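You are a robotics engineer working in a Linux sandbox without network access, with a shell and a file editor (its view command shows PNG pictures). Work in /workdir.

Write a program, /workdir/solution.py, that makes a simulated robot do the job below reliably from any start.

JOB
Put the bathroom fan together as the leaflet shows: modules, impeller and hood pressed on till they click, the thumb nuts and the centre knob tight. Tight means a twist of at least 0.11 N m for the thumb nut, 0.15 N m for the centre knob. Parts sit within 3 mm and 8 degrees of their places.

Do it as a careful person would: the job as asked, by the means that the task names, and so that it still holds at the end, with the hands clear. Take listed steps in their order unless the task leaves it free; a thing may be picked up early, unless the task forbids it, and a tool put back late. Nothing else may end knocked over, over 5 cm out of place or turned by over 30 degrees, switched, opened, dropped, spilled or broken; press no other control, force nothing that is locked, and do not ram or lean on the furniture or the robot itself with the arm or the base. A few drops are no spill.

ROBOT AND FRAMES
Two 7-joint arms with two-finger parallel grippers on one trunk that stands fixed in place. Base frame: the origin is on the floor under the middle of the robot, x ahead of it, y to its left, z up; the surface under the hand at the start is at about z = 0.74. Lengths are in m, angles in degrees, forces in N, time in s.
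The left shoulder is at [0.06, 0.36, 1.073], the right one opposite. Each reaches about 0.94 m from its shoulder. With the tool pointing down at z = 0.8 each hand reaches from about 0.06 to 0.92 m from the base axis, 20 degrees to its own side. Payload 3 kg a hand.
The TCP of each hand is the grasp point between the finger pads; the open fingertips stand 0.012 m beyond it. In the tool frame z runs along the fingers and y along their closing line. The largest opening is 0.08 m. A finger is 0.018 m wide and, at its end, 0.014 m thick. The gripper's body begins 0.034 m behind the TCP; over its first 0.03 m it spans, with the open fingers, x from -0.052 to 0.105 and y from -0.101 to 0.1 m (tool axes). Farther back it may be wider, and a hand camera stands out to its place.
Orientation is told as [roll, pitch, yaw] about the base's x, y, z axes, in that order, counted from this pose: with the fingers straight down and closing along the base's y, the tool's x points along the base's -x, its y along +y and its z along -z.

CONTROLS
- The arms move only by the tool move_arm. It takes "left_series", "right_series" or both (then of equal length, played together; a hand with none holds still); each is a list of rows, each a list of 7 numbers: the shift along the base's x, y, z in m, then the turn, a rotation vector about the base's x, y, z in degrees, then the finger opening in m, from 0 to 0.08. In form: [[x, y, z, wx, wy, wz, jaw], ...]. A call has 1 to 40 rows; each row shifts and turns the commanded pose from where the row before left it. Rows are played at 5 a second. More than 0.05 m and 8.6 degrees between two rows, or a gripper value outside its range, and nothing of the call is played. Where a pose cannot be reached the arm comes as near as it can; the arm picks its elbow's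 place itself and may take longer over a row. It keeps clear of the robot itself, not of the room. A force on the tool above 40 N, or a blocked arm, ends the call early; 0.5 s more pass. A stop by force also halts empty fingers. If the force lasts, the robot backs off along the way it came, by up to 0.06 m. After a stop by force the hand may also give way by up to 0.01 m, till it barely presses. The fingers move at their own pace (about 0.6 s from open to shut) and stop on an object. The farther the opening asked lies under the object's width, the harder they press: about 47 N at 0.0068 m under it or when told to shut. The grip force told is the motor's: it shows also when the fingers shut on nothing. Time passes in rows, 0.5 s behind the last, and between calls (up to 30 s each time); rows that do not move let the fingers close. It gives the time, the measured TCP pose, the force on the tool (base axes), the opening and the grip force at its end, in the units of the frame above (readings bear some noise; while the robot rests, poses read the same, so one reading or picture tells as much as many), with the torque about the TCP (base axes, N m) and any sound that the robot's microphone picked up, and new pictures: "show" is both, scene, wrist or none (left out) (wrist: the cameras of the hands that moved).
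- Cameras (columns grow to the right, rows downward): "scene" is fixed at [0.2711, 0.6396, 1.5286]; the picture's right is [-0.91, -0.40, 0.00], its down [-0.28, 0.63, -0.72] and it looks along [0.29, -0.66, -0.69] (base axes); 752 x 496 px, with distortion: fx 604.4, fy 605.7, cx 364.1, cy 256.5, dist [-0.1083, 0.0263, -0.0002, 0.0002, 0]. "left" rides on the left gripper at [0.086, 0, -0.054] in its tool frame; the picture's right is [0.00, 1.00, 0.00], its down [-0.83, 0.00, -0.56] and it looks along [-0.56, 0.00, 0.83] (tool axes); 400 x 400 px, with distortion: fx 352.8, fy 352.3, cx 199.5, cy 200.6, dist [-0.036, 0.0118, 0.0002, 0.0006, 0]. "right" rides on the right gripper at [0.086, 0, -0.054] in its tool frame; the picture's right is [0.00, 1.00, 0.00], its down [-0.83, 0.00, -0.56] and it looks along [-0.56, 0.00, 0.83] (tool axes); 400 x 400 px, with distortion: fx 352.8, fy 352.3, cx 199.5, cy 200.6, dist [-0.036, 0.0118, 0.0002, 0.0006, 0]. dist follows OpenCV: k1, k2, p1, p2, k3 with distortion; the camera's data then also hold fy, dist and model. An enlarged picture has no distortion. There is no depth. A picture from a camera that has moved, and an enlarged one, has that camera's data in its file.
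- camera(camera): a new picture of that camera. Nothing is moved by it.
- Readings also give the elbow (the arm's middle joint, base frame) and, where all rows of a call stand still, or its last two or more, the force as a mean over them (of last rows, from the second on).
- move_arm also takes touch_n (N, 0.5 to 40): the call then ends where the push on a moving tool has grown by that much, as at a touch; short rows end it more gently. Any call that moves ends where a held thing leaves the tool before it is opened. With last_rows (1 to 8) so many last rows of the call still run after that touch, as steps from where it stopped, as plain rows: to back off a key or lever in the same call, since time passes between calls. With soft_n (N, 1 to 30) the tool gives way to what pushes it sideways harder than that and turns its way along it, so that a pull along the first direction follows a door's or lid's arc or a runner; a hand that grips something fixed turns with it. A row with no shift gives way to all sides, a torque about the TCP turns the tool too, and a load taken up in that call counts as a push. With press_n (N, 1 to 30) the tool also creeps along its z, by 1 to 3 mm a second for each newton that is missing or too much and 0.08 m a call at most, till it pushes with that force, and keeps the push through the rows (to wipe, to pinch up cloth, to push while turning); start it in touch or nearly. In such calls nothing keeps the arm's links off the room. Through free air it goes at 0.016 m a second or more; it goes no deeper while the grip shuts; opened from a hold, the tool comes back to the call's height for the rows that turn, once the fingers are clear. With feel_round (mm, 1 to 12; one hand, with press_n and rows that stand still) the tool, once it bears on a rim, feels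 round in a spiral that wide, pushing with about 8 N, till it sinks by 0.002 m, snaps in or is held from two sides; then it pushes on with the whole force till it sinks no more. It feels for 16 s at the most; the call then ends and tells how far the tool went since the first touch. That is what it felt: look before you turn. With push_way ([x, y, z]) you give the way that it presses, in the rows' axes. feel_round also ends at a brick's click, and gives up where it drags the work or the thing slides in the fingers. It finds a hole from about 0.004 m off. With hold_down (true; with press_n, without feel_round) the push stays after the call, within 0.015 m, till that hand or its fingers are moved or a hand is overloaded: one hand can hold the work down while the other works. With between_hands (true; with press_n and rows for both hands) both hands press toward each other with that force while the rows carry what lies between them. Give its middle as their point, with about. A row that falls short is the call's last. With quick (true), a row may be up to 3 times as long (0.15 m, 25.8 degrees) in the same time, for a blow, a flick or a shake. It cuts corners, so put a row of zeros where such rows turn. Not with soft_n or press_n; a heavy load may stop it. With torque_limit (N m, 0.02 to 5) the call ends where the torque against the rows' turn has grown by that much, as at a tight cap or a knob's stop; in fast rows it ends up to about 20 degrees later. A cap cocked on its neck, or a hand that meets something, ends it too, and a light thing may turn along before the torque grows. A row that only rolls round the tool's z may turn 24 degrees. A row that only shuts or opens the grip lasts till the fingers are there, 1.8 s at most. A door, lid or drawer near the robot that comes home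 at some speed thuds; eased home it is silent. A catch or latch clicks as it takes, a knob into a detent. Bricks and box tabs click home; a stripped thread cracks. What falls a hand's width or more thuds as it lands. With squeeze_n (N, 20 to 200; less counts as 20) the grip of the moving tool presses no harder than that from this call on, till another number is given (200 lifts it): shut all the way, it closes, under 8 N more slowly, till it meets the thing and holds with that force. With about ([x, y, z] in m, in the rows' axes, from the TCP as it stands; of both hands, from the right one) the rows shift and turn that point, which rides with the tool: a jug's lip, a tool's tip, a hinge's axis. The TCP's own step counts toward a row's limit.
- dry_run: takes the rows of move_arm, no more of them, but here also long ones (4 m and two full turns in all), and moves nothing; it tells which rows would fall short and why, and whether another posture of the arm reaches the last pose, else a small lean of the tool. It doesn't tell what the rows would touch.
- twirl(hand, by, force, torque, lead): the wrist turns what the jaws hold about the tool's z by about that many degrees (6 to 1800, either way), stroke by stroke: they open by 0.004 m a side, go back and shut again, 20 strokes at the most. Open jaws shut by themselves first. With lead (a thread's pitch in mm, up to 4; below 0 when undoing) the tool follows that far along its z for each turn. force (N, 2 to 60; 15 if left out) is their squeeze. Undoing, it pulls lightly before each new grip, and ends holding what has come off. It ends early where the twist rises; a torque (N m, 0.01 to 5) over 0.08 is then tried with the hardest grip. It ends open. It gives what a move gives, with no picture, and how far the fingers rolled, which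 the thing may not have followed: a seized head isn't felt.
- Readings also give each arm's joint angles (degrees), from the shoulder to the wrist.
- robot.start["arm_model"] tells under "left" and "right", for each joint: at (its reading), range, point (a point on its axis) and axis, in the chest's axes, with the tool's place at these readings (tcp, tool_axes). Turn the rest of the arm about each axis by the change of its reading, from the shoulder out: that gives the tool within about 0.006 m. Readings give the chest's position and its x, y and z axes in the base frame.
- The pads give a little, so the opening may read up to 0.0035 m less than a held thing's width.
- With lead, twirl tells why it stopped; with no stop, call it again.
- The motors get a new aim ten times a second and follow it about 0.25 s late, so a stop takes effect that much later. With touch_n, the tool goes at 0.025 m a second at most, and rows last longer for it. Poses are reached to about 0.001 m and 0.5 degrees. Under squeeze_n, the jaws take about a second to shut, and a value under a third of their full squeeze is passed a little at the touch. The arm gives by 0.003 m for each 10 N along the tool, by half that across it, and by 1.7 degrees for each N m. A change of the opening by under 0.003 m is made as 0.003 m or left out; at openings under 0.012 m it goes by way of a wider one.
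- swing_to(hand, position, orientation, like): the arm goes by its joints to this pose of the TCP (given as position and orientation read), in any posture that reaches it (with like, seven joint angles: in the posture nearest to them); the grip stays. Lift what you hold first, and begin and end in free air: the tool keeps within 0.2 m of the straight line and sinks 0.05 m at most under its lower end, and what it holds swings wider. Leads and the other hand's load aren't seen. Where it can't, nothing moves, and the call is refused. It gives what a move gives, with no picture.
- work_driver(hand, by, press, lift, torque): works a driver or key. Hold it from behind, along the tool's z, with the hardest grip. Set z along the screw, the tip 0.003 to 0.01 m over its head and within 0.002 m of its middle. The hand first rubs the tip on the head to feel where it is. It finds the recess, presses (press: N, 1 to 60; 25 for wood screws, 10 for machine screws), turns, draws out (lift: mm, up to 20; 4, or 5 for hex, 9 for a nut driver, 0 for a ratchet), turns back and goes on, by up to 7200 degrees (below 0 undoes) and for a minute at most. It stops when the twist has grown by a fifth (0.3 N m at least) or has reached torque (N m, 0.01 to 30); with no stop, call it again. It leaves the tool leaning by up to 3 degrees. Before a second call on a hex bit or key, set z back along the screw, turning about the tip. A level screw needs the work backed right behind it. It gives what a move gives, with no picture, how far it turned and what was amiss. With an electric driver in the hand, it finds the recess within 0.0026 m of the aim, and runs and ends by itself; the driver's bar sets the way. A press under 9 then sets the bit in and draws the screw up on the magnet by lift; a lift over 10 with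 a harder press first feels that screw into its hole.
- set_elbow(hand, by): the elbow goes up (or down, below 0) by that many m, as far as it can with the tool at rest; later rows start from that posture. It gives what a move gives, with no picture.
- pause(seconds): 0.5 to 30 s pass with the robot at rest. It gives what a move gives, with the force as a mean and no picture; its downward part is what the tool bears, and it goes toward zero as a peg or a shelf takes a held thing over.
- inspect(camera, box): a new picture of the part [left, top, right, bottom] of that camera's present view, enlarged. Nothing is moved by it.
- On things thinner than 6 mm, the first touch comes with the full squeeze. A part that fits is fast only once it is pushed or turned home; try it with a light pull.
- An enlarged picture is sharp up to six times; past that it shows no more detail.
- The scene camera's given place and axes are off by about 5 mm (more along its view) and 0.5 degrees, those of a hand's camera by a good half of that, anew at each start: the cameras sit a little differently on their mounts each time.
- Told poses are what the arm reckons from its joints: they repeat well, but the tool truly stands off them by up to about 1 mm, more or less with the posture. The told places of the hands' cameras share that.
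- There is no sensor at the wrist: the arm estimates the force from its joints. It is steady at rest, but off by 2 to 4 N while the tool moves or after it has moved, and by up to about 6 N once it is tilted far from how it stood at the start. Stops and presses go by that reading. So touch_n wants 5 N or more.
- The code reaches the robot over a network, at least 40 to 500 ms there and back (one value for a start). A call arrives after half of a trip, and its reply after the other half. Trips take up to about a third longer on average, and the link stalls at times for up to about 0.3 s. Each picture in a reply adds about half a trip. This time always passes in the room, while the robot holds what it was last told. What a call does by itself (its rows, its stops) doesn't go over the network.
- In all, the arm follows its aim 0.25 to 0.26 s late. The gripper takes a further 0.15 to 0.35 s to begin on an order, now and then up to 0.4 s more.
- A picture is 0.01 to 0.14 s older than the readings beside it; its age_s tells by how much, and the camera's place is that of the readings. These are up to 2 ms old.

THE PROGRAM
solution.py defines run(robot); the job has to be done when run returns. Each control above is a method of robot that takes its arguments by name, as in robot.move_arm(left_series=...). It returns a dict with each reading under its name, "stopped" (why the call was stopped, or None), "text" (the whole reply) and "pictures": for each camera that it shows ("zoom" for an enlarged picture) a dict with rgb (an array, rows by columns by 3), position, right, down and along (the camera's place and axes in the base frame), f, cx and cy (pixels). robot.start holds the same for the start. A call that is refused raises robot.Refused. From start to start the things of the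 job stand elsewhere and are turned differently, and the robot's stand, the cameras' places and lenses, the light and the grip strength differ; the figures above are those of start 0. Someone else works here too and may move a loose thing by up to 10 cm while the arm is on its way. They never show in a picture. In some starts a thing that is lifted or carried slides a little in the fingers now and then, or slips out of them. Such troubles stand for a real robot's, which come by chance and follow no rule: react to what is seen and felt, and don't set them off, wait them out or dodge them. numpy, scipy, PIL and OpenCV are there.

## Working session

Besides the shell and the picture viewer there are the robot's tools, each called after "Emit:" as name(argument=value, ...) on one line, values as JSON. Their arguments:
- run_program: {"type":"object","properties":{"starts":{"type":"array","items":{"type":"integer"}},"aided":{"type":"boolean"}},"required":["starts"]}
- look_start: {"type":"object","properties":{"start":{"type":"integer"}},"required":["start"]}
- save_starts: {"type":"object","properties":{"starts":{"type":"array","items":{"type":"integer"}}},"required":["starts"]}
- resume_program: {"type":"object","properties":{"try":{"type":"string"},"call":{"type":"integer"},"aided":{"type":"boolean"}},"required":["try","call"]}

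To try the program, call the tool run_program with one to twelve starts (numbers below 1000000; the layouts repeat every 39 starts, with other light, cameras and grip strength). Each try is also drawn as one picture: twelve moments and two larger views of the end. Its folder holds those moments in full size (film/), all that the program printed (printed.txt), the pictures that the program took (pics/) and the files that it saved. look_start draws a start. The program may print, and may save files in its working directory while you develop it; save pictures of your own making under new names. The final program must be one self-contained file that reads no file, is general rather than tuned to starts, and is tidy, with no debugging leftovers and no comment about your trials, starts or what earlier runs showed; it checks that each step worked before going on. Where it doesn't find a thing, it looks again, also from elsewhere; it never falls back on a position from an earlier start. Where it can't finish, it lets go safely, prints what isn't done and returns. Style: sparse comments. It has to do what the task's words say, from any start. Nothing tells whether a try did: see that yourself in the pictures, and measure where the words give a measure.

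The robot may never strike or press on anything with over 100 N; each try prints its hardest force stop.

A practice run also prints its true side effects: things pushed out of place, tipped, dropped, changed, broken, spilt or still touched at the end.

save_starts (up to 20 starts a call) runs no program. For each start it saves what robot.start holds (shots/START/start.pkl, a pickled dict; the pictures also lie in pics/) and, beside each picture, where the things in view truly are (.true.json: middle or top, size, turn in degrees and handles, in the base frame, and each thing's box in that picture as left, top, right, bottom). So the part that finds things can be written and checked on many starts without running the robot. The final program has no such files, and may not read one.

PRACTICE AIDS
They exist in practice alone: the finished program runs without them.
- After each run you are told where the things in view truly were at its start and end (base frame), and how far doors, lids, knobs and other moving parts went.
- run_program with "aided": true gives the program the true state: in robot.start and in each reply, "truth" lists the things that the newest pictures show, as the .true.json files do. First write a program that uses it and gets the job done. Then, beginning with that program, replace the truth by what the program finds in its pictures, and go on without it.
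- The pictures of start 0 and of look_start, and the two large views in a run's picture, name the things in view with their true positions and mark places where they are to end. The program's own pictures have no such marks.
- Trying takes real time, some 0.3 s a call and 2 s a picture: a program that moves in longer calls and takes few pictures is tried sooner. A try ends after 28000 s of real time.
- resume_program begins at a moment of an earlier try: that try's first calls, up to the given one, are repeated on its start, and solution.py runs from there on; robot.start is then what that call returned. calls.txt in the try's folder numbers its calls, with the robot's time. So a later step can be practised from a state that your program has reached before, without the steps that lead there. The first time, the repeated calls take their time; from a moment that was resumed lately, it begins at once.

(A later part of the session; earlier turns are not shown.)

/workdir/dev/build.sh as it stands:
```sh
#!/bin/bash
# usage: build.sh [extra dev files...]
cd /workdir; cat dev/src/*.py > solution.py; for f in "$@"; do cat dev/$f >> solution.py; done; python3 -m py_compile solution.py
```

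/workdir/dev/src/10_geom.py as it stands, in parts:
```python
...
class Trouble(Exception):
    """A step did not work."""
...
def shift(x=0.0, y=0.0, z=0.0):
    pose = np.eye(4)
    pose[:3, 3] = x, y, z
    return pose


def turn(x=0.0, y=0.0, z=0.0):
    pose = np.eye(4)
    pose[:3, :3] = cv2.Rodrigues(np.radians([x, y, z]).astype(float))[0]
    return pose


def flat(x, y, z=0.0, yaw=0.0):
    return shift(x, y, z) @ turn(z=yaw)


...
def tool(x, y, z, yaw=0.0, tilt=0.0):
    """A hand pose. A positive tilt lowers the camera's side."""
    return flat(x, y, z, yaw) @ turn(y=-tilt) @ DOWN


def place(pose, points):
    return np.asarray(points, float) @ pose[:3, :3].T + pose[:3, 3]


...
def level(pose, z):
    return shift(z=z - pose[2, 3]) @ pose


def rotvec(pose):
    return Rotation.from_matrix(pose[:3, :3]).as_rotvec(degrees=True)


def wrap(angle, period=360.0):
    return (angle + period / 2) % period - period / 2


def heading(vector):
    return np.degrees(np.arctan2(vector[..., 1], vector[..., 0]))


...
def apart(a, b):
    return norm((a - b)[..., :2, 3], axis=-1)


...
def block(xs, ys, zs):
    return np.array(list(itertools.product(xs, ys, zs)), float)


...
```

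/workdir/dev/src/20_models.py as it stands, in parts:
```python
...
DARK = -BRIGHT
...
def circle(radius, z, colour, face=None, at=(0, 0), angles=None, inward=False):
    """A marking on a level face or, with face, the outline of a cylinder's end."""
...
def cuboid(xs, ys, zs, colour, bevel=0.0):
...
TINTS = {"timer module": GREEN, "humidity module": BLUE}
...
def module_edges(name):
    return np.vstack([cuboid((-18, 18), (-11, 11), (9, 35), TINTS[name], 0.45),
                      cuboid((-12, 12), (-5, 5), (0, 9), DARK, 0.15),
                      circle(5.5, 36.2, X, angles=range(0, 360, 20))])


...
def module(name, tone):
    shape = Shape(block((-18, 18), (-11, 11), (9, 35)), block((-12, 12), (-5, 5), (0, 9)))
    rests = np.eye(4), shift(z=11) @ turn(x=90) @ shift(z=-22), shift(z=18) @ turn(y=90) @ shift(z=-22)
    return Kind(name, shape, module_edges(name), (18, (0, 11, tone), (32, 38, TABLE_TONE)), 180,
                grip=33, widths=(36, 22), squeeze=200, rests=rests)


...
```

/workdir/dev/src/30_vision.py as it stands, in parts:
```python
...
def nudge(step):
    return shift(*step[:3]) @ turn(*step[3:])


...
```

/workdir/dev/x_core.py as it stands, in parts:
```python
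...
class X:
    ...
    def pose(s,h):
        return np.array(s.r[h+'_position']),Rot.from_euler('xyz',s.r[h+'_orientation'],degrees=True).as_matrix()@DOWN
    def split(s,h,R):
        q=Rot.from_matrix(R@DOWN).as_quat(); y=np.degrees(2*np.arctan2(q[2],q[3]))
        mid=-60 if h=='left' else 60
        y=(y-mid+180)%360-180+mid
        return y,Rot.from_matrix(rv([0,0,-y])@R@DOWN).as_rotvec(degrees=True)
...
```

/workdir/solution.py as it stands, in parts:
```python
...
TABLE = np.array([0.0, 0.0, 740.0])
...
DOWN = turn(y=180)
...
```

```bash
cd /workdir; for d in 019 020 ; do echo == $d; grep -v '^see\|^H' runs/${d}_start5/printed.txt | head -32 | cut -c1-330; done; sed -n '/^def run/,$p' runs/019_start5/solution.py; sed -n '/^def run/,$p' runs/016_start5/solution.py;  sed -n '/^def run/,$p' runs/012_start5/solution.py | tail -8; sed -n '/^def run/,$p' runs/014_start5/solution.py; grep -A8 '^def roll' runs/014_start5/solution.py
```

```text
== 019
roll 5 7 287.6 [611.4 -48.6  38.7] [-0.3, 0.0, 35.0] [ 0.1 -0.8 -0.1] [0.19, -0.03, 0.05] 18.4 49.0 [] [('plate', -101.0), (' bush', -79.0), ('b nut', -87.0)]
[-0.21, -0.12, 0.07, -0.13, -0.08] -0.094 roll 0 1 296.2 [611.7 -48.8  38.2] [0.0, -0.1, 22.6] [ 0.  -0.2  5.7] [0.27, -0.14, -0.11] 17.6 49.1 [] [('plate', -101.0), (' bush', -79.0), ('b nut', -90.0)]
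[-0.19, -0.12, -0.14, -0.23, 0.0] -0.136 roll 0 1 305.0 [611.7 -49.1  35.8] [0.2, 0.0, 9.9] [-1.3  0.6  7.4] [0.22, 0.08, -0.06] 17.6 49.0 [] [('plate', -101.0), (' bush', -79.0), ('b nut', -102.0)]
[-0.05, -0.04, 0.08, 0.04, -0.08] -0.01 roll 0 1 314.4 [612.2 -48.7  35.3] [-0.1, -0.2, -2.4] [-1.5  2.   8.9] [0.06, -0.03, -0.08] 17.6 48.8 [] [('plate', -101.0), (' bush', -79.0), ('b nut', -114.0)]
[-0.06, 0.2, 0.16, 0.17, 0.0] 0.094 roll 0 1 323.8 [612.3 -49.3  35.2] [0.1, 0.0, -14.8] [-0.9  1.1  7.7] [-0.16, -0.04, 0.06] 17.8 49.3 [] [('plate', -101.0), (' bush', -79.0), ('b nut', -126.0)]
[0.02, -0.24, -0.05, 0.26, 0.26] 0.05 roll 0 1 337.3 [612.4 -48.8  34.3] [0.3, 0.2, -26.9] [-0.3  0.3  5.9] [0.36, -0.3, 0.25] 18.4 48.9 [] [('plate', -104.0), (' bush', -83.0), ('motor', 15.0), ('b nut', -137.0)]
[0.19, 0.24, 0.48, 0.34, 0.11] 0.272 roll 0 1 346.2 [613.2 -49.2  35.4] [0.0, -0.2, -39.3] [-0.2  0.5  7.9] [-0.01, -0.2, 0.03] 17.8 49.6 [] [('plate', -108.0), (' bush', -87.0), ('motor', 11.0), ('b nut', -149.0)]
[0.0, 0.13, 0.05, 0.11, 0.06] 0.07 roll 0 1 355.4 [612.5 -48.3  35.1] [-0.2, 0.0, -52.1] [-0.4  2.7  8.2] [0.15, -0.06, -0.02] 17.6 48.9 [] [('plate', -109.0), (' bush', -88.0), ('motor', 11.0), ('b nut', -162.0)]
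[0.07, -0.03, -0.08, 0.05, 0.07] 0.016 roll 0 1 365.6 [612.7 -48.2  35.1] [-0.1, 0.0, -64.2] [2.1 0.8 7.6] [0.21, 0.03, 0.01] 17.6 49.2 [] [('plate', -110.0), (' bush', -88.0), ('motor', 10.0), ('b nut', -174.0)]
[0.4, 0.12, 0.0, 0.01, 0.14] 0.134 roll 0 1 374.4 [612.7 -48.8  35.2] [-0.1, 0.0, -76.8] [3.1 1.  8.4] [-0.13, 0.44, 0.06] 17.8 48.7 [] [('plate', -111.0), (' bush', -89.0), ('motor', 9.0), ('b nut', 176.0)]
[0.19, 0.01, 0.13, 0.22, 0.16] 0.142 roll 0 1 383.8 [612.7 -48.7  35.3] [0.1, -0.1, -89.0] [ 3.5 -0.4  7.1] [0.11, 0.12, 0.09] 17.6 49.2 [] [('plate', -111.0), (' bush', -90.0), ('motor', 8.0), ('b nut', 164.0)]
[0.04, 0.06, 0.06, 0.0, 0.09] 0.05 roll 0 1 393.1 [612.3 -48.9  35.3] [0.0, 0.0, -101.9] [ 2.1 -0.5  9.6] [0.28, 0.1, 0.0] 17.6 49.5 [] [('plate', -112.0), (' bush', -91.0), ('b nut', 152.0)]
== 020
roll 5 5 287.2 [611.4 -48.5  38.7] [0.0, 0.0, 25.0] [-0.6  0.1 -1.3] [0.01, -0.08, 0.07] 18.4 49.0 [] [('plate', -101.0), (' bush', -79.0), ('b nut', -97.0)]
[-0.08, -0.08, -0.1, -0.03, 0.0, 0.01] -0.047 [38.6 38.5  8.4 38.2  8.1 17.6] 10.2 [('plate', -101.0, 0.758), (' bush', -79.0, 0.755), ('b nut', -103.0, 0.769)]
[0.02, 0.06, -0.06, -0.07, 0.02, -0.03] -0.01 [38.1 38.   3.5 38.2  2.6 17.6] -4.8 [('plate', -101.0, 0.758), (' bush', -79.0, 0.755), ('b nut', -117.0, 0.769)]
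[-0.06, -0.03, -0.02, 0.08, 0.11, 0.16] 0.04 [39.7 39.7 11.3 39.5  9.7 17.6] -19.2 [('plate', -101.0, 0.758), (' bush', -80.0, 0.755), ('b nut', -130.0, 0.769)]
[0.2, 0.28, 0.29, 0.35, 0.19, 0.13] 0.24 [38.2 38.2  9.6 38.2  5.5 17.8] -34.4 [('plate', -107.0, 0.758), (' bush', -85.0, 0.755), ('b nut', -144.0, 0.769)]
[-0.07, 0.19, 0.34, 0.25, 0.13, 0.12] 0.16 [38.  38.   3.1 38.2  3.  17.8] -49.7 [('plate', -122.0, 0.758), (' bush', -100.0, 0.755), ('b nut', -160.0, 0.769)]
[0.33, 0.16, 0.41, 0.61, 0.48, 0.39] 0.397 [41.4 41.4 11.8 41.2  8.2 17.6] -64.1 [('plate', -126.0, 0.758), (' bush', -104.0, 0.755), ('b nut', -172.0, 0.769)]
[0.23, 0.18, 0.01, 0.51, 0.31, 0.24] 0.247 [39.9 40.   8.7 39.8  8.8 17.8] -79.4 [('plate', -141.0, 0.758), (' bush', -119.0, 0.755), ('b nut', 172.0, 0.769)]
[0.12, 0.22, 0.21, 0.31, 0.07, 0.04] 0.162 [39.4 39.4 10.3 39.1  8.5 17.8] -94.3 [('plate', -155.0, 0.758), (' bush', -133.0, 0.755), ('b nut', 157.0, 0.769)]
def run(robot):
    L=Arm(robot,'left'); L.jaw=29
    L.go(up(L,60),tool(611.3,-49.5,60,0)); c=np.array([611.3,-49.5])
    L.jaw=27; L.go(tool(*c,38.5,0),pace=20)
    L.grip(0,squeeze_n=200); roll(L,5,7,show='wrist')
    for k in range(11):
        T=[]; L.grip(24); L.go(tool(*L.at[:2],39.5,L.split(L.pose)[0])); L.grip(0); roll(L,0,2,press_n=20) if 0 else L.play([L.aim,shift(0,0,-4.5)@L.aim])
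        for i in range(5):
            r=L.take(robot.move_arm(left_series=[[0,0,0,0,0,-2.5,0]])); T.append(r['left_wrist_torque'][2])
            if txt(L): print(txt(L))
        print(T,np.mean(T).round(3),end=' '); roll(L,0,1,show='wrist')
    L.grip(27); L.go(up(L,100))
def run(robot):
    L=Arm(robot,'left'); L.jaw=29
    L.go(up(L,60),tool(611.3,-49.5,60,10)); c=np.array([611.3,-49.5])
    for k in range(8):
        L.jaw=27; L.go(tool(*c,40,10),pace=20)
        L.grip(0,squeeze_n=200)
        roll(L,0,2,press_n=12)
        T=[]
        for i in range(8):
            r=L.take(robot.move_arm(left_series=[[0,0,0,0,0,-4,0]])); T.append(r['left_wrist_torque'][2])
            if txt(L): print(txt(L))
        print(T,np.mean(T).round(3)); roll(L,0,1,show='wrist'); c=L.at[:2]
        L.grip(27); T=[]
        for i in range(4):
            r=L.take(robot.move_arm(left_series=[[0,0,0,0,0,8,.027]])); T.append(r['left_wrist_torque'][2])
        print('free',T,np.mean(T).round(3)); L.aim=L.pose
    L.go(up(L,100))
def run(robot):
    L,R=Arm(robot,'left'),Arm(robot,'right'); L.jaw=0
    L.mount=nudge(np.array([-0.58,-1.4,-4.14,.09,-.06,-.01])); P=flat(558.7,-49.5,0,-90.3); H=inv(tool(0,0,0))@shift(-2.4,0,-13.9)
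    S=place(P,STUDS[0]); L.go(up(L,90)); P=plate(L,P); S=place(P,STUDS[0]); H=inhand(L,'thumb nut',H,20)
    g=hold_for(S,H,0); L.go(shift(0,0,50)@g);L.go(shift(0,0,41)@g,pace=20); say(L,'above'); print(g[:3,3])
    L.feel(shift(0,0,20)@g,touch_n=6); say(L,'in'); draw('nut',L.look(S+Z*35,25))
    for i in range(4):
        L.take(robot.twirl(hand='left',by=720,force=15,torque=0.14,lead=0.8)); L.aim=L.pose; say(L,'twirl'); draw('nut',L.look(S+Z*30,25)); P=plate(L,P)
def run(robot):
    L=Arm(robot,'left'); L.jaw=29
    L.mount=nudge(np.array([-0.58,-1.4,-4.14,.09,-.06,-.01])); P=flat(557.5,-38.5,0,-101)
    L.go(up(L,100),tool(612,-49,100,0))
    P=seeit(L,'back plate',P,110,(3,3,.3,.05,.05,2),reach=5); S=place(P,STUDS[0])
    L.go(tool(*S[:2],60,0),tool(*S[:2],37,0),pace=20)
    L.grip(0,squeeze_n=200); say(L,'grip')
    roll(L,0,4,press_n=15)
    for i in range(5): roll(L,5,3,still=3,show='wrist')
    for i in range(20): roll(L,-5,2,still=3,show='wrist')
    L.grip(29); L.go(up(L,100)); P=seeit(L,'back plate',P,110,(3,3,.3,.05,.05,2),reach=5)
def roll(a,step,n,dz=0,still=0,**o):
    r=a.take(a.robot.move_arm(**{a.side+'_series':[[0,0,dz/1000,0,0,step,a.jaw/1000]]*n+[[0,0,0,0,0,0,a.jaw/1000]]*still},**o)); a.aim=a.pose
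    tr=[(t['name'][-5:],t['yaw']) for t in r.get('truth',[]) if np.hypot(*(np.array(t['centre'][:2])*1000-a.at[:2]))<60]
    print('roll',step,n,r['clock'],np.round(a.at,1),r[a.side+'_orientation'],a.force,r[a.side+'_wrist_torque'],round(a.gap,1),r[a.side+'_finger_force'],[t[:110] for t in txt(a) if 'picture' not in t],tr)
def run(robot):
    L=Arm(robot,'left'); L.jaw=29
    L.mount=nudge(np.array([-0.58,-1.4,-4.14,.09,-.06,-.01])); P=flat(557.5,-38.5,0,-101)
    L.go(up(L,100),tool(612,-49,100,0))
    P=seeit(L,'back plate',P,110,(3,3,.3,.05,.05,2),reach=5); S=place(P,STUDS[0])
```

```bash
cd /workdir; python3 - <<'E'
import re
p='dev/src/20_models.py'; s=open(p).read()
s=s.replace('''    return np.vstack([cuboid((-18, 18), (-11, 11), (9, 35), TINTS[name], 0.45),
                      cuboid((-12, 12), (-5, 5), (0, 9), DARK, 0.15),
                      circle(5.5, 36.2, X, angles=range(0, 360, 20))])''','''    return np.vstack([cuboid((-18.05, 18.05), (-11, 11), (8.8, 36), TINTS[name], 0.45),
                      cuboid((-11.9, 11.9), (-4.9, 4.9), (0, 9.1), DARK - TINTS[name] / 2, 0.2)])''')
s=s.replace("block((-18, 18), (-11, 11), (9, 35)), block((-12, 12), (-5, 5), (0, 9)))","block((-18, 18), (-11, 11), (8.8, 36)), block((-12, 12), (-5, 5), (0, 8.8)))")
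open(p,'w').write(s)
E
cat > dev/src/40_arm.py <<'E'

# ---------------------------------------------------------------- one arm

CAMERA = np.array([[0, -0.828, -0.5607, 86], [1, 0, 0, 0], [0, -0.5607, 0.828, -54], [0, 0, 0, 1]])
STRETCH = 712.0     # the farthest that the wrist gets from the shoulder
SWING = 150.0       # how far the hand turns either way from the middle of its range


def fingers(gap, margin=0.0):
    tip = block((-9 - margin, 9 + margin), (-margin, 14.5 + margin), (-6, 12 + margin))
    root = np.vstack([block((-10.5 - margin, 10.5 + margin), (6 - margin, 26 + margin), (-35, -23)),
                      block((-9 - margin, 9 + margin), (-margin, 14.5 + margin), [-6])])
    return [(solid + Y * gap / 2) * (1, side, 1) for solid in (tip, root) for side in (1, -1)]


class Arm:
    def __init__(self, robot, side):
        self.robot, self.side = robot, side
        self.sign = 1 if side == "left" else -1
        self.shoulder = np.array([60.0, 360 * self.sign, 333])
        self.lens = robot.start["pictures"].get(side) or robot.camera(camera=side)["pictures"][side]
        self.mount = np.eye(4)
        self.heard = ""
        self.load, self.hold = None, None
        self.take(robot.start)
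        self.aim, self.jaw = self.pose, 80.0

    def take(self, reply):
        self.pose = shift(*(np.array(reply[self.side + "_position"]) * 1000 - TABLE))
        self.pose[:3, :3] = Rotation.from_euler("xyz", reply[self.side + "_orientation"], degrees=True).as_matrix()
        self.pose = self.pose @ DOWN
        self.gap = reply[self.side + "_finger_gap"] * 1000
        self.force = np.array(reply[self.side + "_wrist_force"])
        self.twist = reply[self.side + "_wrist_torque"][2]
        self.stop = reply["stopped"] or ("out of reach" if "out of reach" in reply["text"] else None)
        self.heard += " ".join(row for row in reply["text"].split("\n") if "heard" in row)
        if self.load:
            self.load.pose = self.pose @ self.hold

    @property
    def at(self):
        return self.pose[:3, 3]

    def middle_yaw(self, poses):
        return heading(poses[..., :3, 3] - self.shoulder) - 45 * self.sign

    def yaw(self, poses):
        """The turn about the vertical, counted so that the wrist never passes through its stop."""
        upright, middle = poses @ DOWN, self.middle_yaw(poses)
        angle = np.arctan2(upright[..., 1, 0] - upright[..., 0, 1], upright[..., 0, 0] + upright[..., 1, 1])
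        return middle + wrap(np.degrees(angle) - middle)

    def wrist(self, poses):
        axis = poses[..., :3, 2]
        flange = poses[..., :3, 3] - 207 * axis
        out = flange - self.shoulder
        out -= np.sum(out * axis, -1, keepdims=True) * axis
        return flange - 88 * out / norm(out, axis=-1, keepdims=True)

    def stretch(self, poses):
        return norm(self.wrist(poses) - self.shoulder, axis=-1)

    def between(self, a, b, pace=45.0):
        """Poses from a to b, a row apart."""
        a, b = (np.r_[p[:3, 3], self.yaw(p), rotvec(turn(z=-self.yaw(p)) @ p @ DOWN)] for p in (a, b))
        n = int(np.ceil(max(1, norm((b - a)[:3]) / pace, norm((b - a)[3:]) / 8)))
        return [flat(*v[:4]) @ turn(*v[4:]) @ DOWN for v in np.linspace(a, b, n + 1)[1:]]

    def play(self, poses, **options):
        """Moves through poses. Tells whether the last one was reached without a stop."""
        rows = [[*((b - a)[:3, 3] / 1000).tolist(), *rotvec(b @ inv(a)).tolist(), self.jaw / 1000]
                for a, b in zip([self.aim, *poses], poses)]
        for first in range(0, len(rows), 40):
            self.take(self.robot.move_arm(**{self.side + "_series": rows[first:first + 40]}, **options))
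            if self.stop:
                self.aim = self.pose
                return False
        self.aim = poses[-1]
        return True

    def go(self, *goals, pace=45.0, **options):
        """Moves through free air."""
        legs = [self.between(a, b, pace) for a, b in zip([self.aim, *goals], goals)]
        if not self.play(sum(legs, []), **options):
            raise Trouble(f"the {self.side} hand was stopped: {self.stop}")
        # The readings scatter about the commanded pose, so half the difference is taken for drift.
        self.aim = self.aim @ nudge(np.r_[(inv(self.aim) @ self.pose)[:3, 3], rotvec(inv(self.aim) @ self.pose)] / 2)

    def feel(self, goal, force=7.0):
        """Moves until it touches something. Tells whether it did."""
        return not self.play(self.between(self.aim, goal), touch_n=force)

    def grip(self, opening, **options):
        self.jaw = opening
        self.play([self.aim], **options)

    def picture(self, point=None, radius=None):
        """The whole picture, or an enlargement about a point."""
        size = np.array(self.lens["rgb"].shape[1::-1])
        box = np.r_[0, 0, size]
        if point is not None:
            local = place(inv(self.pose @ CAMERA @ self.mount), point)
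            local[2] = max(local[2], 1.0)
            half = np.clip(self.lens["f"] * radius / local[2], 34, size.min() / 2)
            middle = local[:2] / local[2] * self.lens["f"] + (self.lens["cx"], self.lens["cy"])
            middle = np.clip(middle, half, size - half)
            box = np.r_[middle - half, middle + half]
        return self.robot.inspect(camera=self.side, box=box.round().astype(int).tolist())["pictures"]["zoom"]
E
cat > dev/x1.py <<'E'

np.set_printoptions(suppress=True,precision=2)
def note(r): return [l[:200] for l in r['text'].split('\n') if not l.startswith(('left_','right_','chest','clock')) and 'allow a turn' not in l and 'picture' not in l]
def run(robot):
    L=Arm(robot,'left'); L.jaw=27
    L.go(level(L.pose,60),tool(611.3,-49.5,60,0)); c=np.array([611.3,-49.5])
    L.go(tool(*c,39.5,0),pace=20)
    def m(*rows,**o):
        r=robot.move_arm(left_series=[[0,0,dz/1000,0,0,w,j/1000] for dz,w,j in rows],**o); L.take(r); return r
    m((0,0,0),squeeze_n=200); m(*[(0,5,0)]*4)
    r=m((0,0,0),(0,0,0),press_n=22); print(L.at,L.force)
    for i in range(30):
        r=m((0,-3,0),(0,0,0),(0,0,0),(0,0,0),show='wrist'); 
        print(round(L.yaw(L.pose),1),L.at[2].round(1),L.force[2],L.twist,round(L.gap,1),note(r),[(t['name'][-5:],t['yaw']) for t in r.get('truth',[]) if np.hypot(*(np.array(t['centre'][:2])*1000-L.at[:2]))<60 and t['name'][-3:] in('ate','nut')])
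        if L.force[2]<17 and L.at[2]>37.5: m((-1.5,0,0))
    L.aim=L.pose; L.grip(27); L.go(level(L.pose,100))
E
dev/build.sh x1.py
```

```text
(no output)
```

Emit:
resume_program(try="runs/012_start5", call=112, aided=true)

```text
start 5: the program ran to its end; ended at 334 s after 40 calls; force stops 0; side effects: none; picture: runs/026_start5/film.png
truly, at the start (base frame, m): fan back plate middle [0.56, -0.05, 0.758], turned -90.0 degrees; rubber bush middle [0.381, -0.112, 0.745], turned -74.0 degrees; rubber bush middle [0.521, 0.088, 0.745], turned 162.0 degrees; rubber bush middle [0.426, 0.202, 0.745], turned -124.0 degrees; fan motor middle [0.571, 0.175, 0.769], turned 0.0 degrees; capacitor middle [0.378, 0.342, 0.757], turned -104.0 degrees; filter mat middle [0.587, -0.564, 0.748], turned 75.0 degrees; front disc middle [0.421, -0.252, 0.748], turned -172.0 degrees; thumb nut middle [0.365, -0.013, 0.746], turned 43.0 degrees; thumb nut middle [0.475, 0.216, 0.746], turned -112.0 degrees; thumb nut middle [0.634, 0.37, 0.746], turned -122.0 degrees; impeller middle [0.548, 0.361, 0.753], turned -91.0 degrees; timer module middle [0.437, 0.137, 0.751], turned 107.0 degrees; humidity module middle [0.646, 0.27, 0.751], turned 11.0 degrees; fan hood middle [0.623, -0.287, 0.801], turned -80.0 degrees; centre knob middle [0.476, -0.457, 0.749], turned 53.0 degrees
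truly, at the end (base frame, m): fan back plate middle [0.56, -0.039, 0.758], turned -101.0 degrees; rubber bush middle [0.613, -0.05, 0.755], turned -80.0 degrees; rubber bush middle [0.542, 0.013, 0.755], turned 146.0 degrees; fan motor middle [0.555, -0.025, 0.777], turned 19.0 degrees; capacitor middle [0.378, 0.342, 0.757], turned -104.0 degrees; filter mat middle [0.587, -0.564, 0.748], turned 75.0 degrees; front disc middle [0.421, -0.252, 0.748], turned -172.0 degrees; thumb nut middle [0.365, -0.013, 0.746], turned 43.0 degrees; thumb nut middle [0.614, -0.05, 0.769], turned -167.0 degrees; thumb nut middle [0.634, 0.37, 0.746], turned -122.0 degrees; impeller middle [0.548, 0.361, 0.753], turned -91.0 degrees; timer module middle [0.437, 0.137, 0.751], turned 107.0 degrees; humidity module middle [0.646, 0.27, 0.751], turned 11.0 degrees; fan hood middle [0.623, -0.287, 0.801], turned -80.0 degrees; centre knob middle [0.476, -0.457, 0.749], turned 53.0 degrees; fan leaflet middle [0.873, -0.025, 0.873], turned -87.0 degrees
[612.7 -49.7  38.5] [-3.9  4.5 17.4]
17.0 38.4 17.0 0.05 17.6 [] [('plate', -101.0), ('b nut', -95.0)]
14.0 38.3 15.5 -0.16 17.6 [] [('plate', -101.0), ('b nut', -98.0)]
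10.9 38.2 17.1 -0.26 17.6 [] [('plate', -101.0), ('b nut', -101.0)]
8.3 38.1 16.3 0.08 17.6 [] [('plate', -101.0), ('b nut', -104.0)]
5.2 38.0 20.5 0.02 17.6 [] [('plate', -101.0), ('b nut', -107.0)]
2.3 37.7 20.4 0.03 17.6 [] [('plate', -101.0), ('b nut', -110.0)]
-1.0 37.6 19.7 -0.06 17.6 [] [('plate', -101.0), ('b nut', -113.0)]
-3.6 37.5 18.2 0.0 17.6 [] [('plate', -101.0), ('b nut', -115.0)]
-6.5 37.5 17.5 0.07 17.6 [] [('plate', -101.0), ('b nut', -118.0)]
-9.7 37.4 17.9 -0.01 17.6 [] [('plate', -101.0), ('b nut', -121.0)]
-12.6 37.3 19.8 -0.03 17.6 [] [('plate', -101.0), ('b nut', -124.0)]
-15.7 37.2 19.9 0.09 17.6 [] [('plate', -101.0), ('b nut', -127.0)]
-18.6 37.2 18.5 0.1 17.8 [] [('plate', -101.0), ('b nut', -129.0)]
-21.4 37.1 18.0 0.17 17.8 [] [('plate', -101.0), ('b nut', -132.0)]
-24.5 37.0 19.2 0.24 17.8 [] [('plate', -101.0), ('b nut', -135.0)]
-27.5 36.9 17.2 0.16 17.8 [] [('plate', -101.0), ('b nut', -137.0)]
-30.4 36.8 17.9 0.13 17.8 [] [('plate', -101.0), ('b nut', -140.0)]
-33.1 36.7 13.8 0.33 17.8 [] [('plate', -101.0), ('b nut', -142.0)]
-36.1 36.7 16.2 0.52 17.8 [] [('plate', -101.0), ('b nut', -144.0)]
-39.2 36.5 15.1 0.22 18.0 [] [('plate', -101.0), ('b nut', -146.0)]
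-42.3 35.9 15.4 0.33 18.4 [] [('plate', -101.0), ('b nut', -146.0)]
-45.3 35.6 15.0 0.3 18.5 [] [('plate', -101.0), ('b nut', -146.0)]
-48.4 35.4 12.4 0.3 18.7 [] [('plate', -101.0), ('b nut', -146.0)]
-51.6 35.2 16.2 0.24 18.7 [] [('plate', -101.0), ('b nut', -149.0)]
-54.7 35.2 17.5 0.04 18.7 [] [('plate', -101.0), ('b nut', -152.0)]
-57.7 35.2 14.9 0.02 18.7 [] [('plate', -101.0), ('b nut', -155.0)]
-60.7 35.2 13.6 0.03 18.7 [] [('plate', -101.0), ('b nut', -158.0)]
-63.6 35.2 13.8 0.1 18.7 [] [('plate', -101.0), ('b nut', -161.0)]
-66.8 35.2 15.7 0.08 18.7 [] [('plate', -101.0), ('b nut', -165.0)]
-69.6 35.2 14.7 -0.02 18.7 [] [('plate', -101.0), ('b nut', -167.0)]
```

```bash
cd /workdir; tail -3 runs/026_start5/calls.txt; cat > dev/x1.py <<'E'

np.set_printoptions(suppress=True,precision=2)
def note(r): return [l[:200] for l in r['text'].split('\n') if not l.startswith(('left_','right_','chest','clock')) and 'allow a turn' not in l]
def run(robot):
    L=Arm(robot,'left'); L.jaw=27
    c=np.array([613.5,-50])
    L.go(tool(*c,60,0),tool(*c,40,0),pace=20)
    def m(*rows,**o):
        r=robot.move_arm(left_series=[[0,0,dz/1000,0,0,w,j/1000] for dz,w,j in rows],**o); L.take(r); return r
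    m((0,0,0),squeeze_n=200); m((-3,0,0))
    def show(r): print(round(L.yaw(L.pose),1),L.at[2].round(1),L.force[2],L.twist,round(L.gap,1),note(r),[(t['name'][-5:],t['yaw'],t['centre'][2]) for t in r.get('truth',[]) if np.hypot(*(np.array(t['centre'][:2])*1000-L.at[:2]))<60 and t['name'][-3:] in('ate','nut')])
    for i in range(6): show(m((0,-5,0),(0,-5,0),(0,0,0),(0,0,0),(0,0,0),show='wrist'))
    show(m(*[(0,-20,0)]*4,show='wrist'))
    for i in range(4): show(m((3,0,0),show='wrist'))
    L.aim=L.pose; L.grip(27); L.go(level(L.pose,100))
E
dev/build.sh x1.py
```

```text
150 331.3 s move_arm
151 333.3 s move_arm
152 334.2 s move_arm
```

Emit:
resume_program(try="runs/026_start5", call=152, aided=true)

```text
start 5: the program ran to its end; ended at 356 s after 17 calls; force stops 0; side effects: none; picture: runs/027_start5/film.png
truly, at the start (base frame, m): fan back plate middle [0.56, -0.05, 0.758], turned -90.0 degrees; rubber bush middle [0.381, -0.112, 0.745], turned -74.0 degrees; rubber bush middle [0.521, 0.088, 0.745], turned 162.0 degrees; rubber bush middle [0.426, 0.202, 0.745], turned -124.0 degrees; fan motor middle [0.571, 0.175, 0.769], turned 0.0 degrees; capacitor middle [0.378, 0.342, 0.757], turned -104.0 degrees; filter mat middle [0.587, -0.564, 0.748], turned 75.0 degrees; front disc middle [0.421, -0.252, 0.748], turned -172.0 degrees; thumb nut middle [0.365, -0.013, 0.746], turned 43.0 degrees; thumb nut middle [0.475, 0.216, 0.746], turned -112.0 degrees; thumb nut middle [0.634, 0.37, 0.746], turned -122.0 degrees; impeller middle [0.548, 0.361, 0.753], turned -91.0 degrees; timer module middle [0.437, 0.137, 0.751], turned 107.0 degrees; humidity module middle [0.646, 0.27, 0.751], turned 11.0 degrees; fan hood middle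 [0.623, -0.287, 0.801], turned -80.0 degrees; centre knob middle [0.476, -0.457, 0.749], turned 53.0 degrees
truly, at the end (base frame, m): fan back plate middle [0.655, -0.014, 0.758], turned 132.0 degrees; rubber bush middle [0.615, -0.05, 0.755], turned 153.0 degrees; rubber bush middle [0.645, 0.04, 0.755], turned 111.0 degrees; fan motor middle [0.669, -0.019, 0.777], turned -108.0 degrees; capacitor middle [0.378, 0.342, 0.757], turned -104.0 degrees; filter mat middle [0.587, -0.564, 0.748], turned 75.0 degrees; front disc middle [0.421, -0.252, 0.748], turned -172.0 degrees; thumb nut middle [0.365, -0.013, 0.746], turned 43.0 degrees; thumb nut middle [0.614, -0.05, 0.769], turned 65.0 degrees; thumb nut middle [0.634, 0.37, 0.746], turned -122.0 degrees; impeller middle [0.548, 0.361, 0.753], turned -91.0 degrees; timer module middle [0.437, 0.137, 0.751], turned 107.0 degrees; humidity module middle [0.646, 0.27, 0.751], turned 11.0 degrees; fan hood middle [0.623, -0.287, 0.801], turned -80.0 degrees; centre knob middle [0.476, -0.457, 0.749], turned 53.0 degrees; fan leaflet middle [0.878, -0.026, 0.873], turned -87.0 degrees
-9.6 41.2 7.6 0.12 17.5 [] [('plate', -101.0, 0.758), ('b nut', -167.0, 0.769)]
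-19.2 41.2 6.7 0.08 17.5 [] [('plate', -109.0, 0.758), ('b nut', -175.0, 0.769)]
-29.4 41.2 7.4 0.09 17.5 [] [('plate', -118.0, 0.758), ('b nut', 175.0, 0.769)]
-39.2 41.2 6.8 0.04 17.5 [] [('plate', -128.0, 0.758), ('b nut', 166.0, 0.769)]
-49.4 41.2 6.0 0.35 17.5 [] [('plate', -138.0, 0.758), ('b nut', 156.0, 0.769)]
-59.1 41.2 7.8 0.29 17.5 [] [('plate', -147.0, 0.758), ('b nut', 146.0, 0.769)]
-139.2 41.2 8.6 -0.01 17.6 [] [('plate', 135.0, 0.758), ('b nut', 68.0, 0.769)]
-139.3 41.3 1.5 -0.04 17.6 [] [('plate', 134.0, 0.758), ('b nut', 68.0, 0.769)]
-139.7 41.4 -4.6 -0.07 17.6 [] [('plate', 134.0, 0.759), ('b nut', 67.0, 0.769)]
-139.7 45.1 -4.6 0.03 17.6 [] [('plate', 133.0, 0.761), ('b nut', 66.0, 0.773)]
-139.8 48.1 -4.7 -0.14 17.5 [] [('plate', 132.0, 0.763), ('b nut', 65.0, 0.776)]
```

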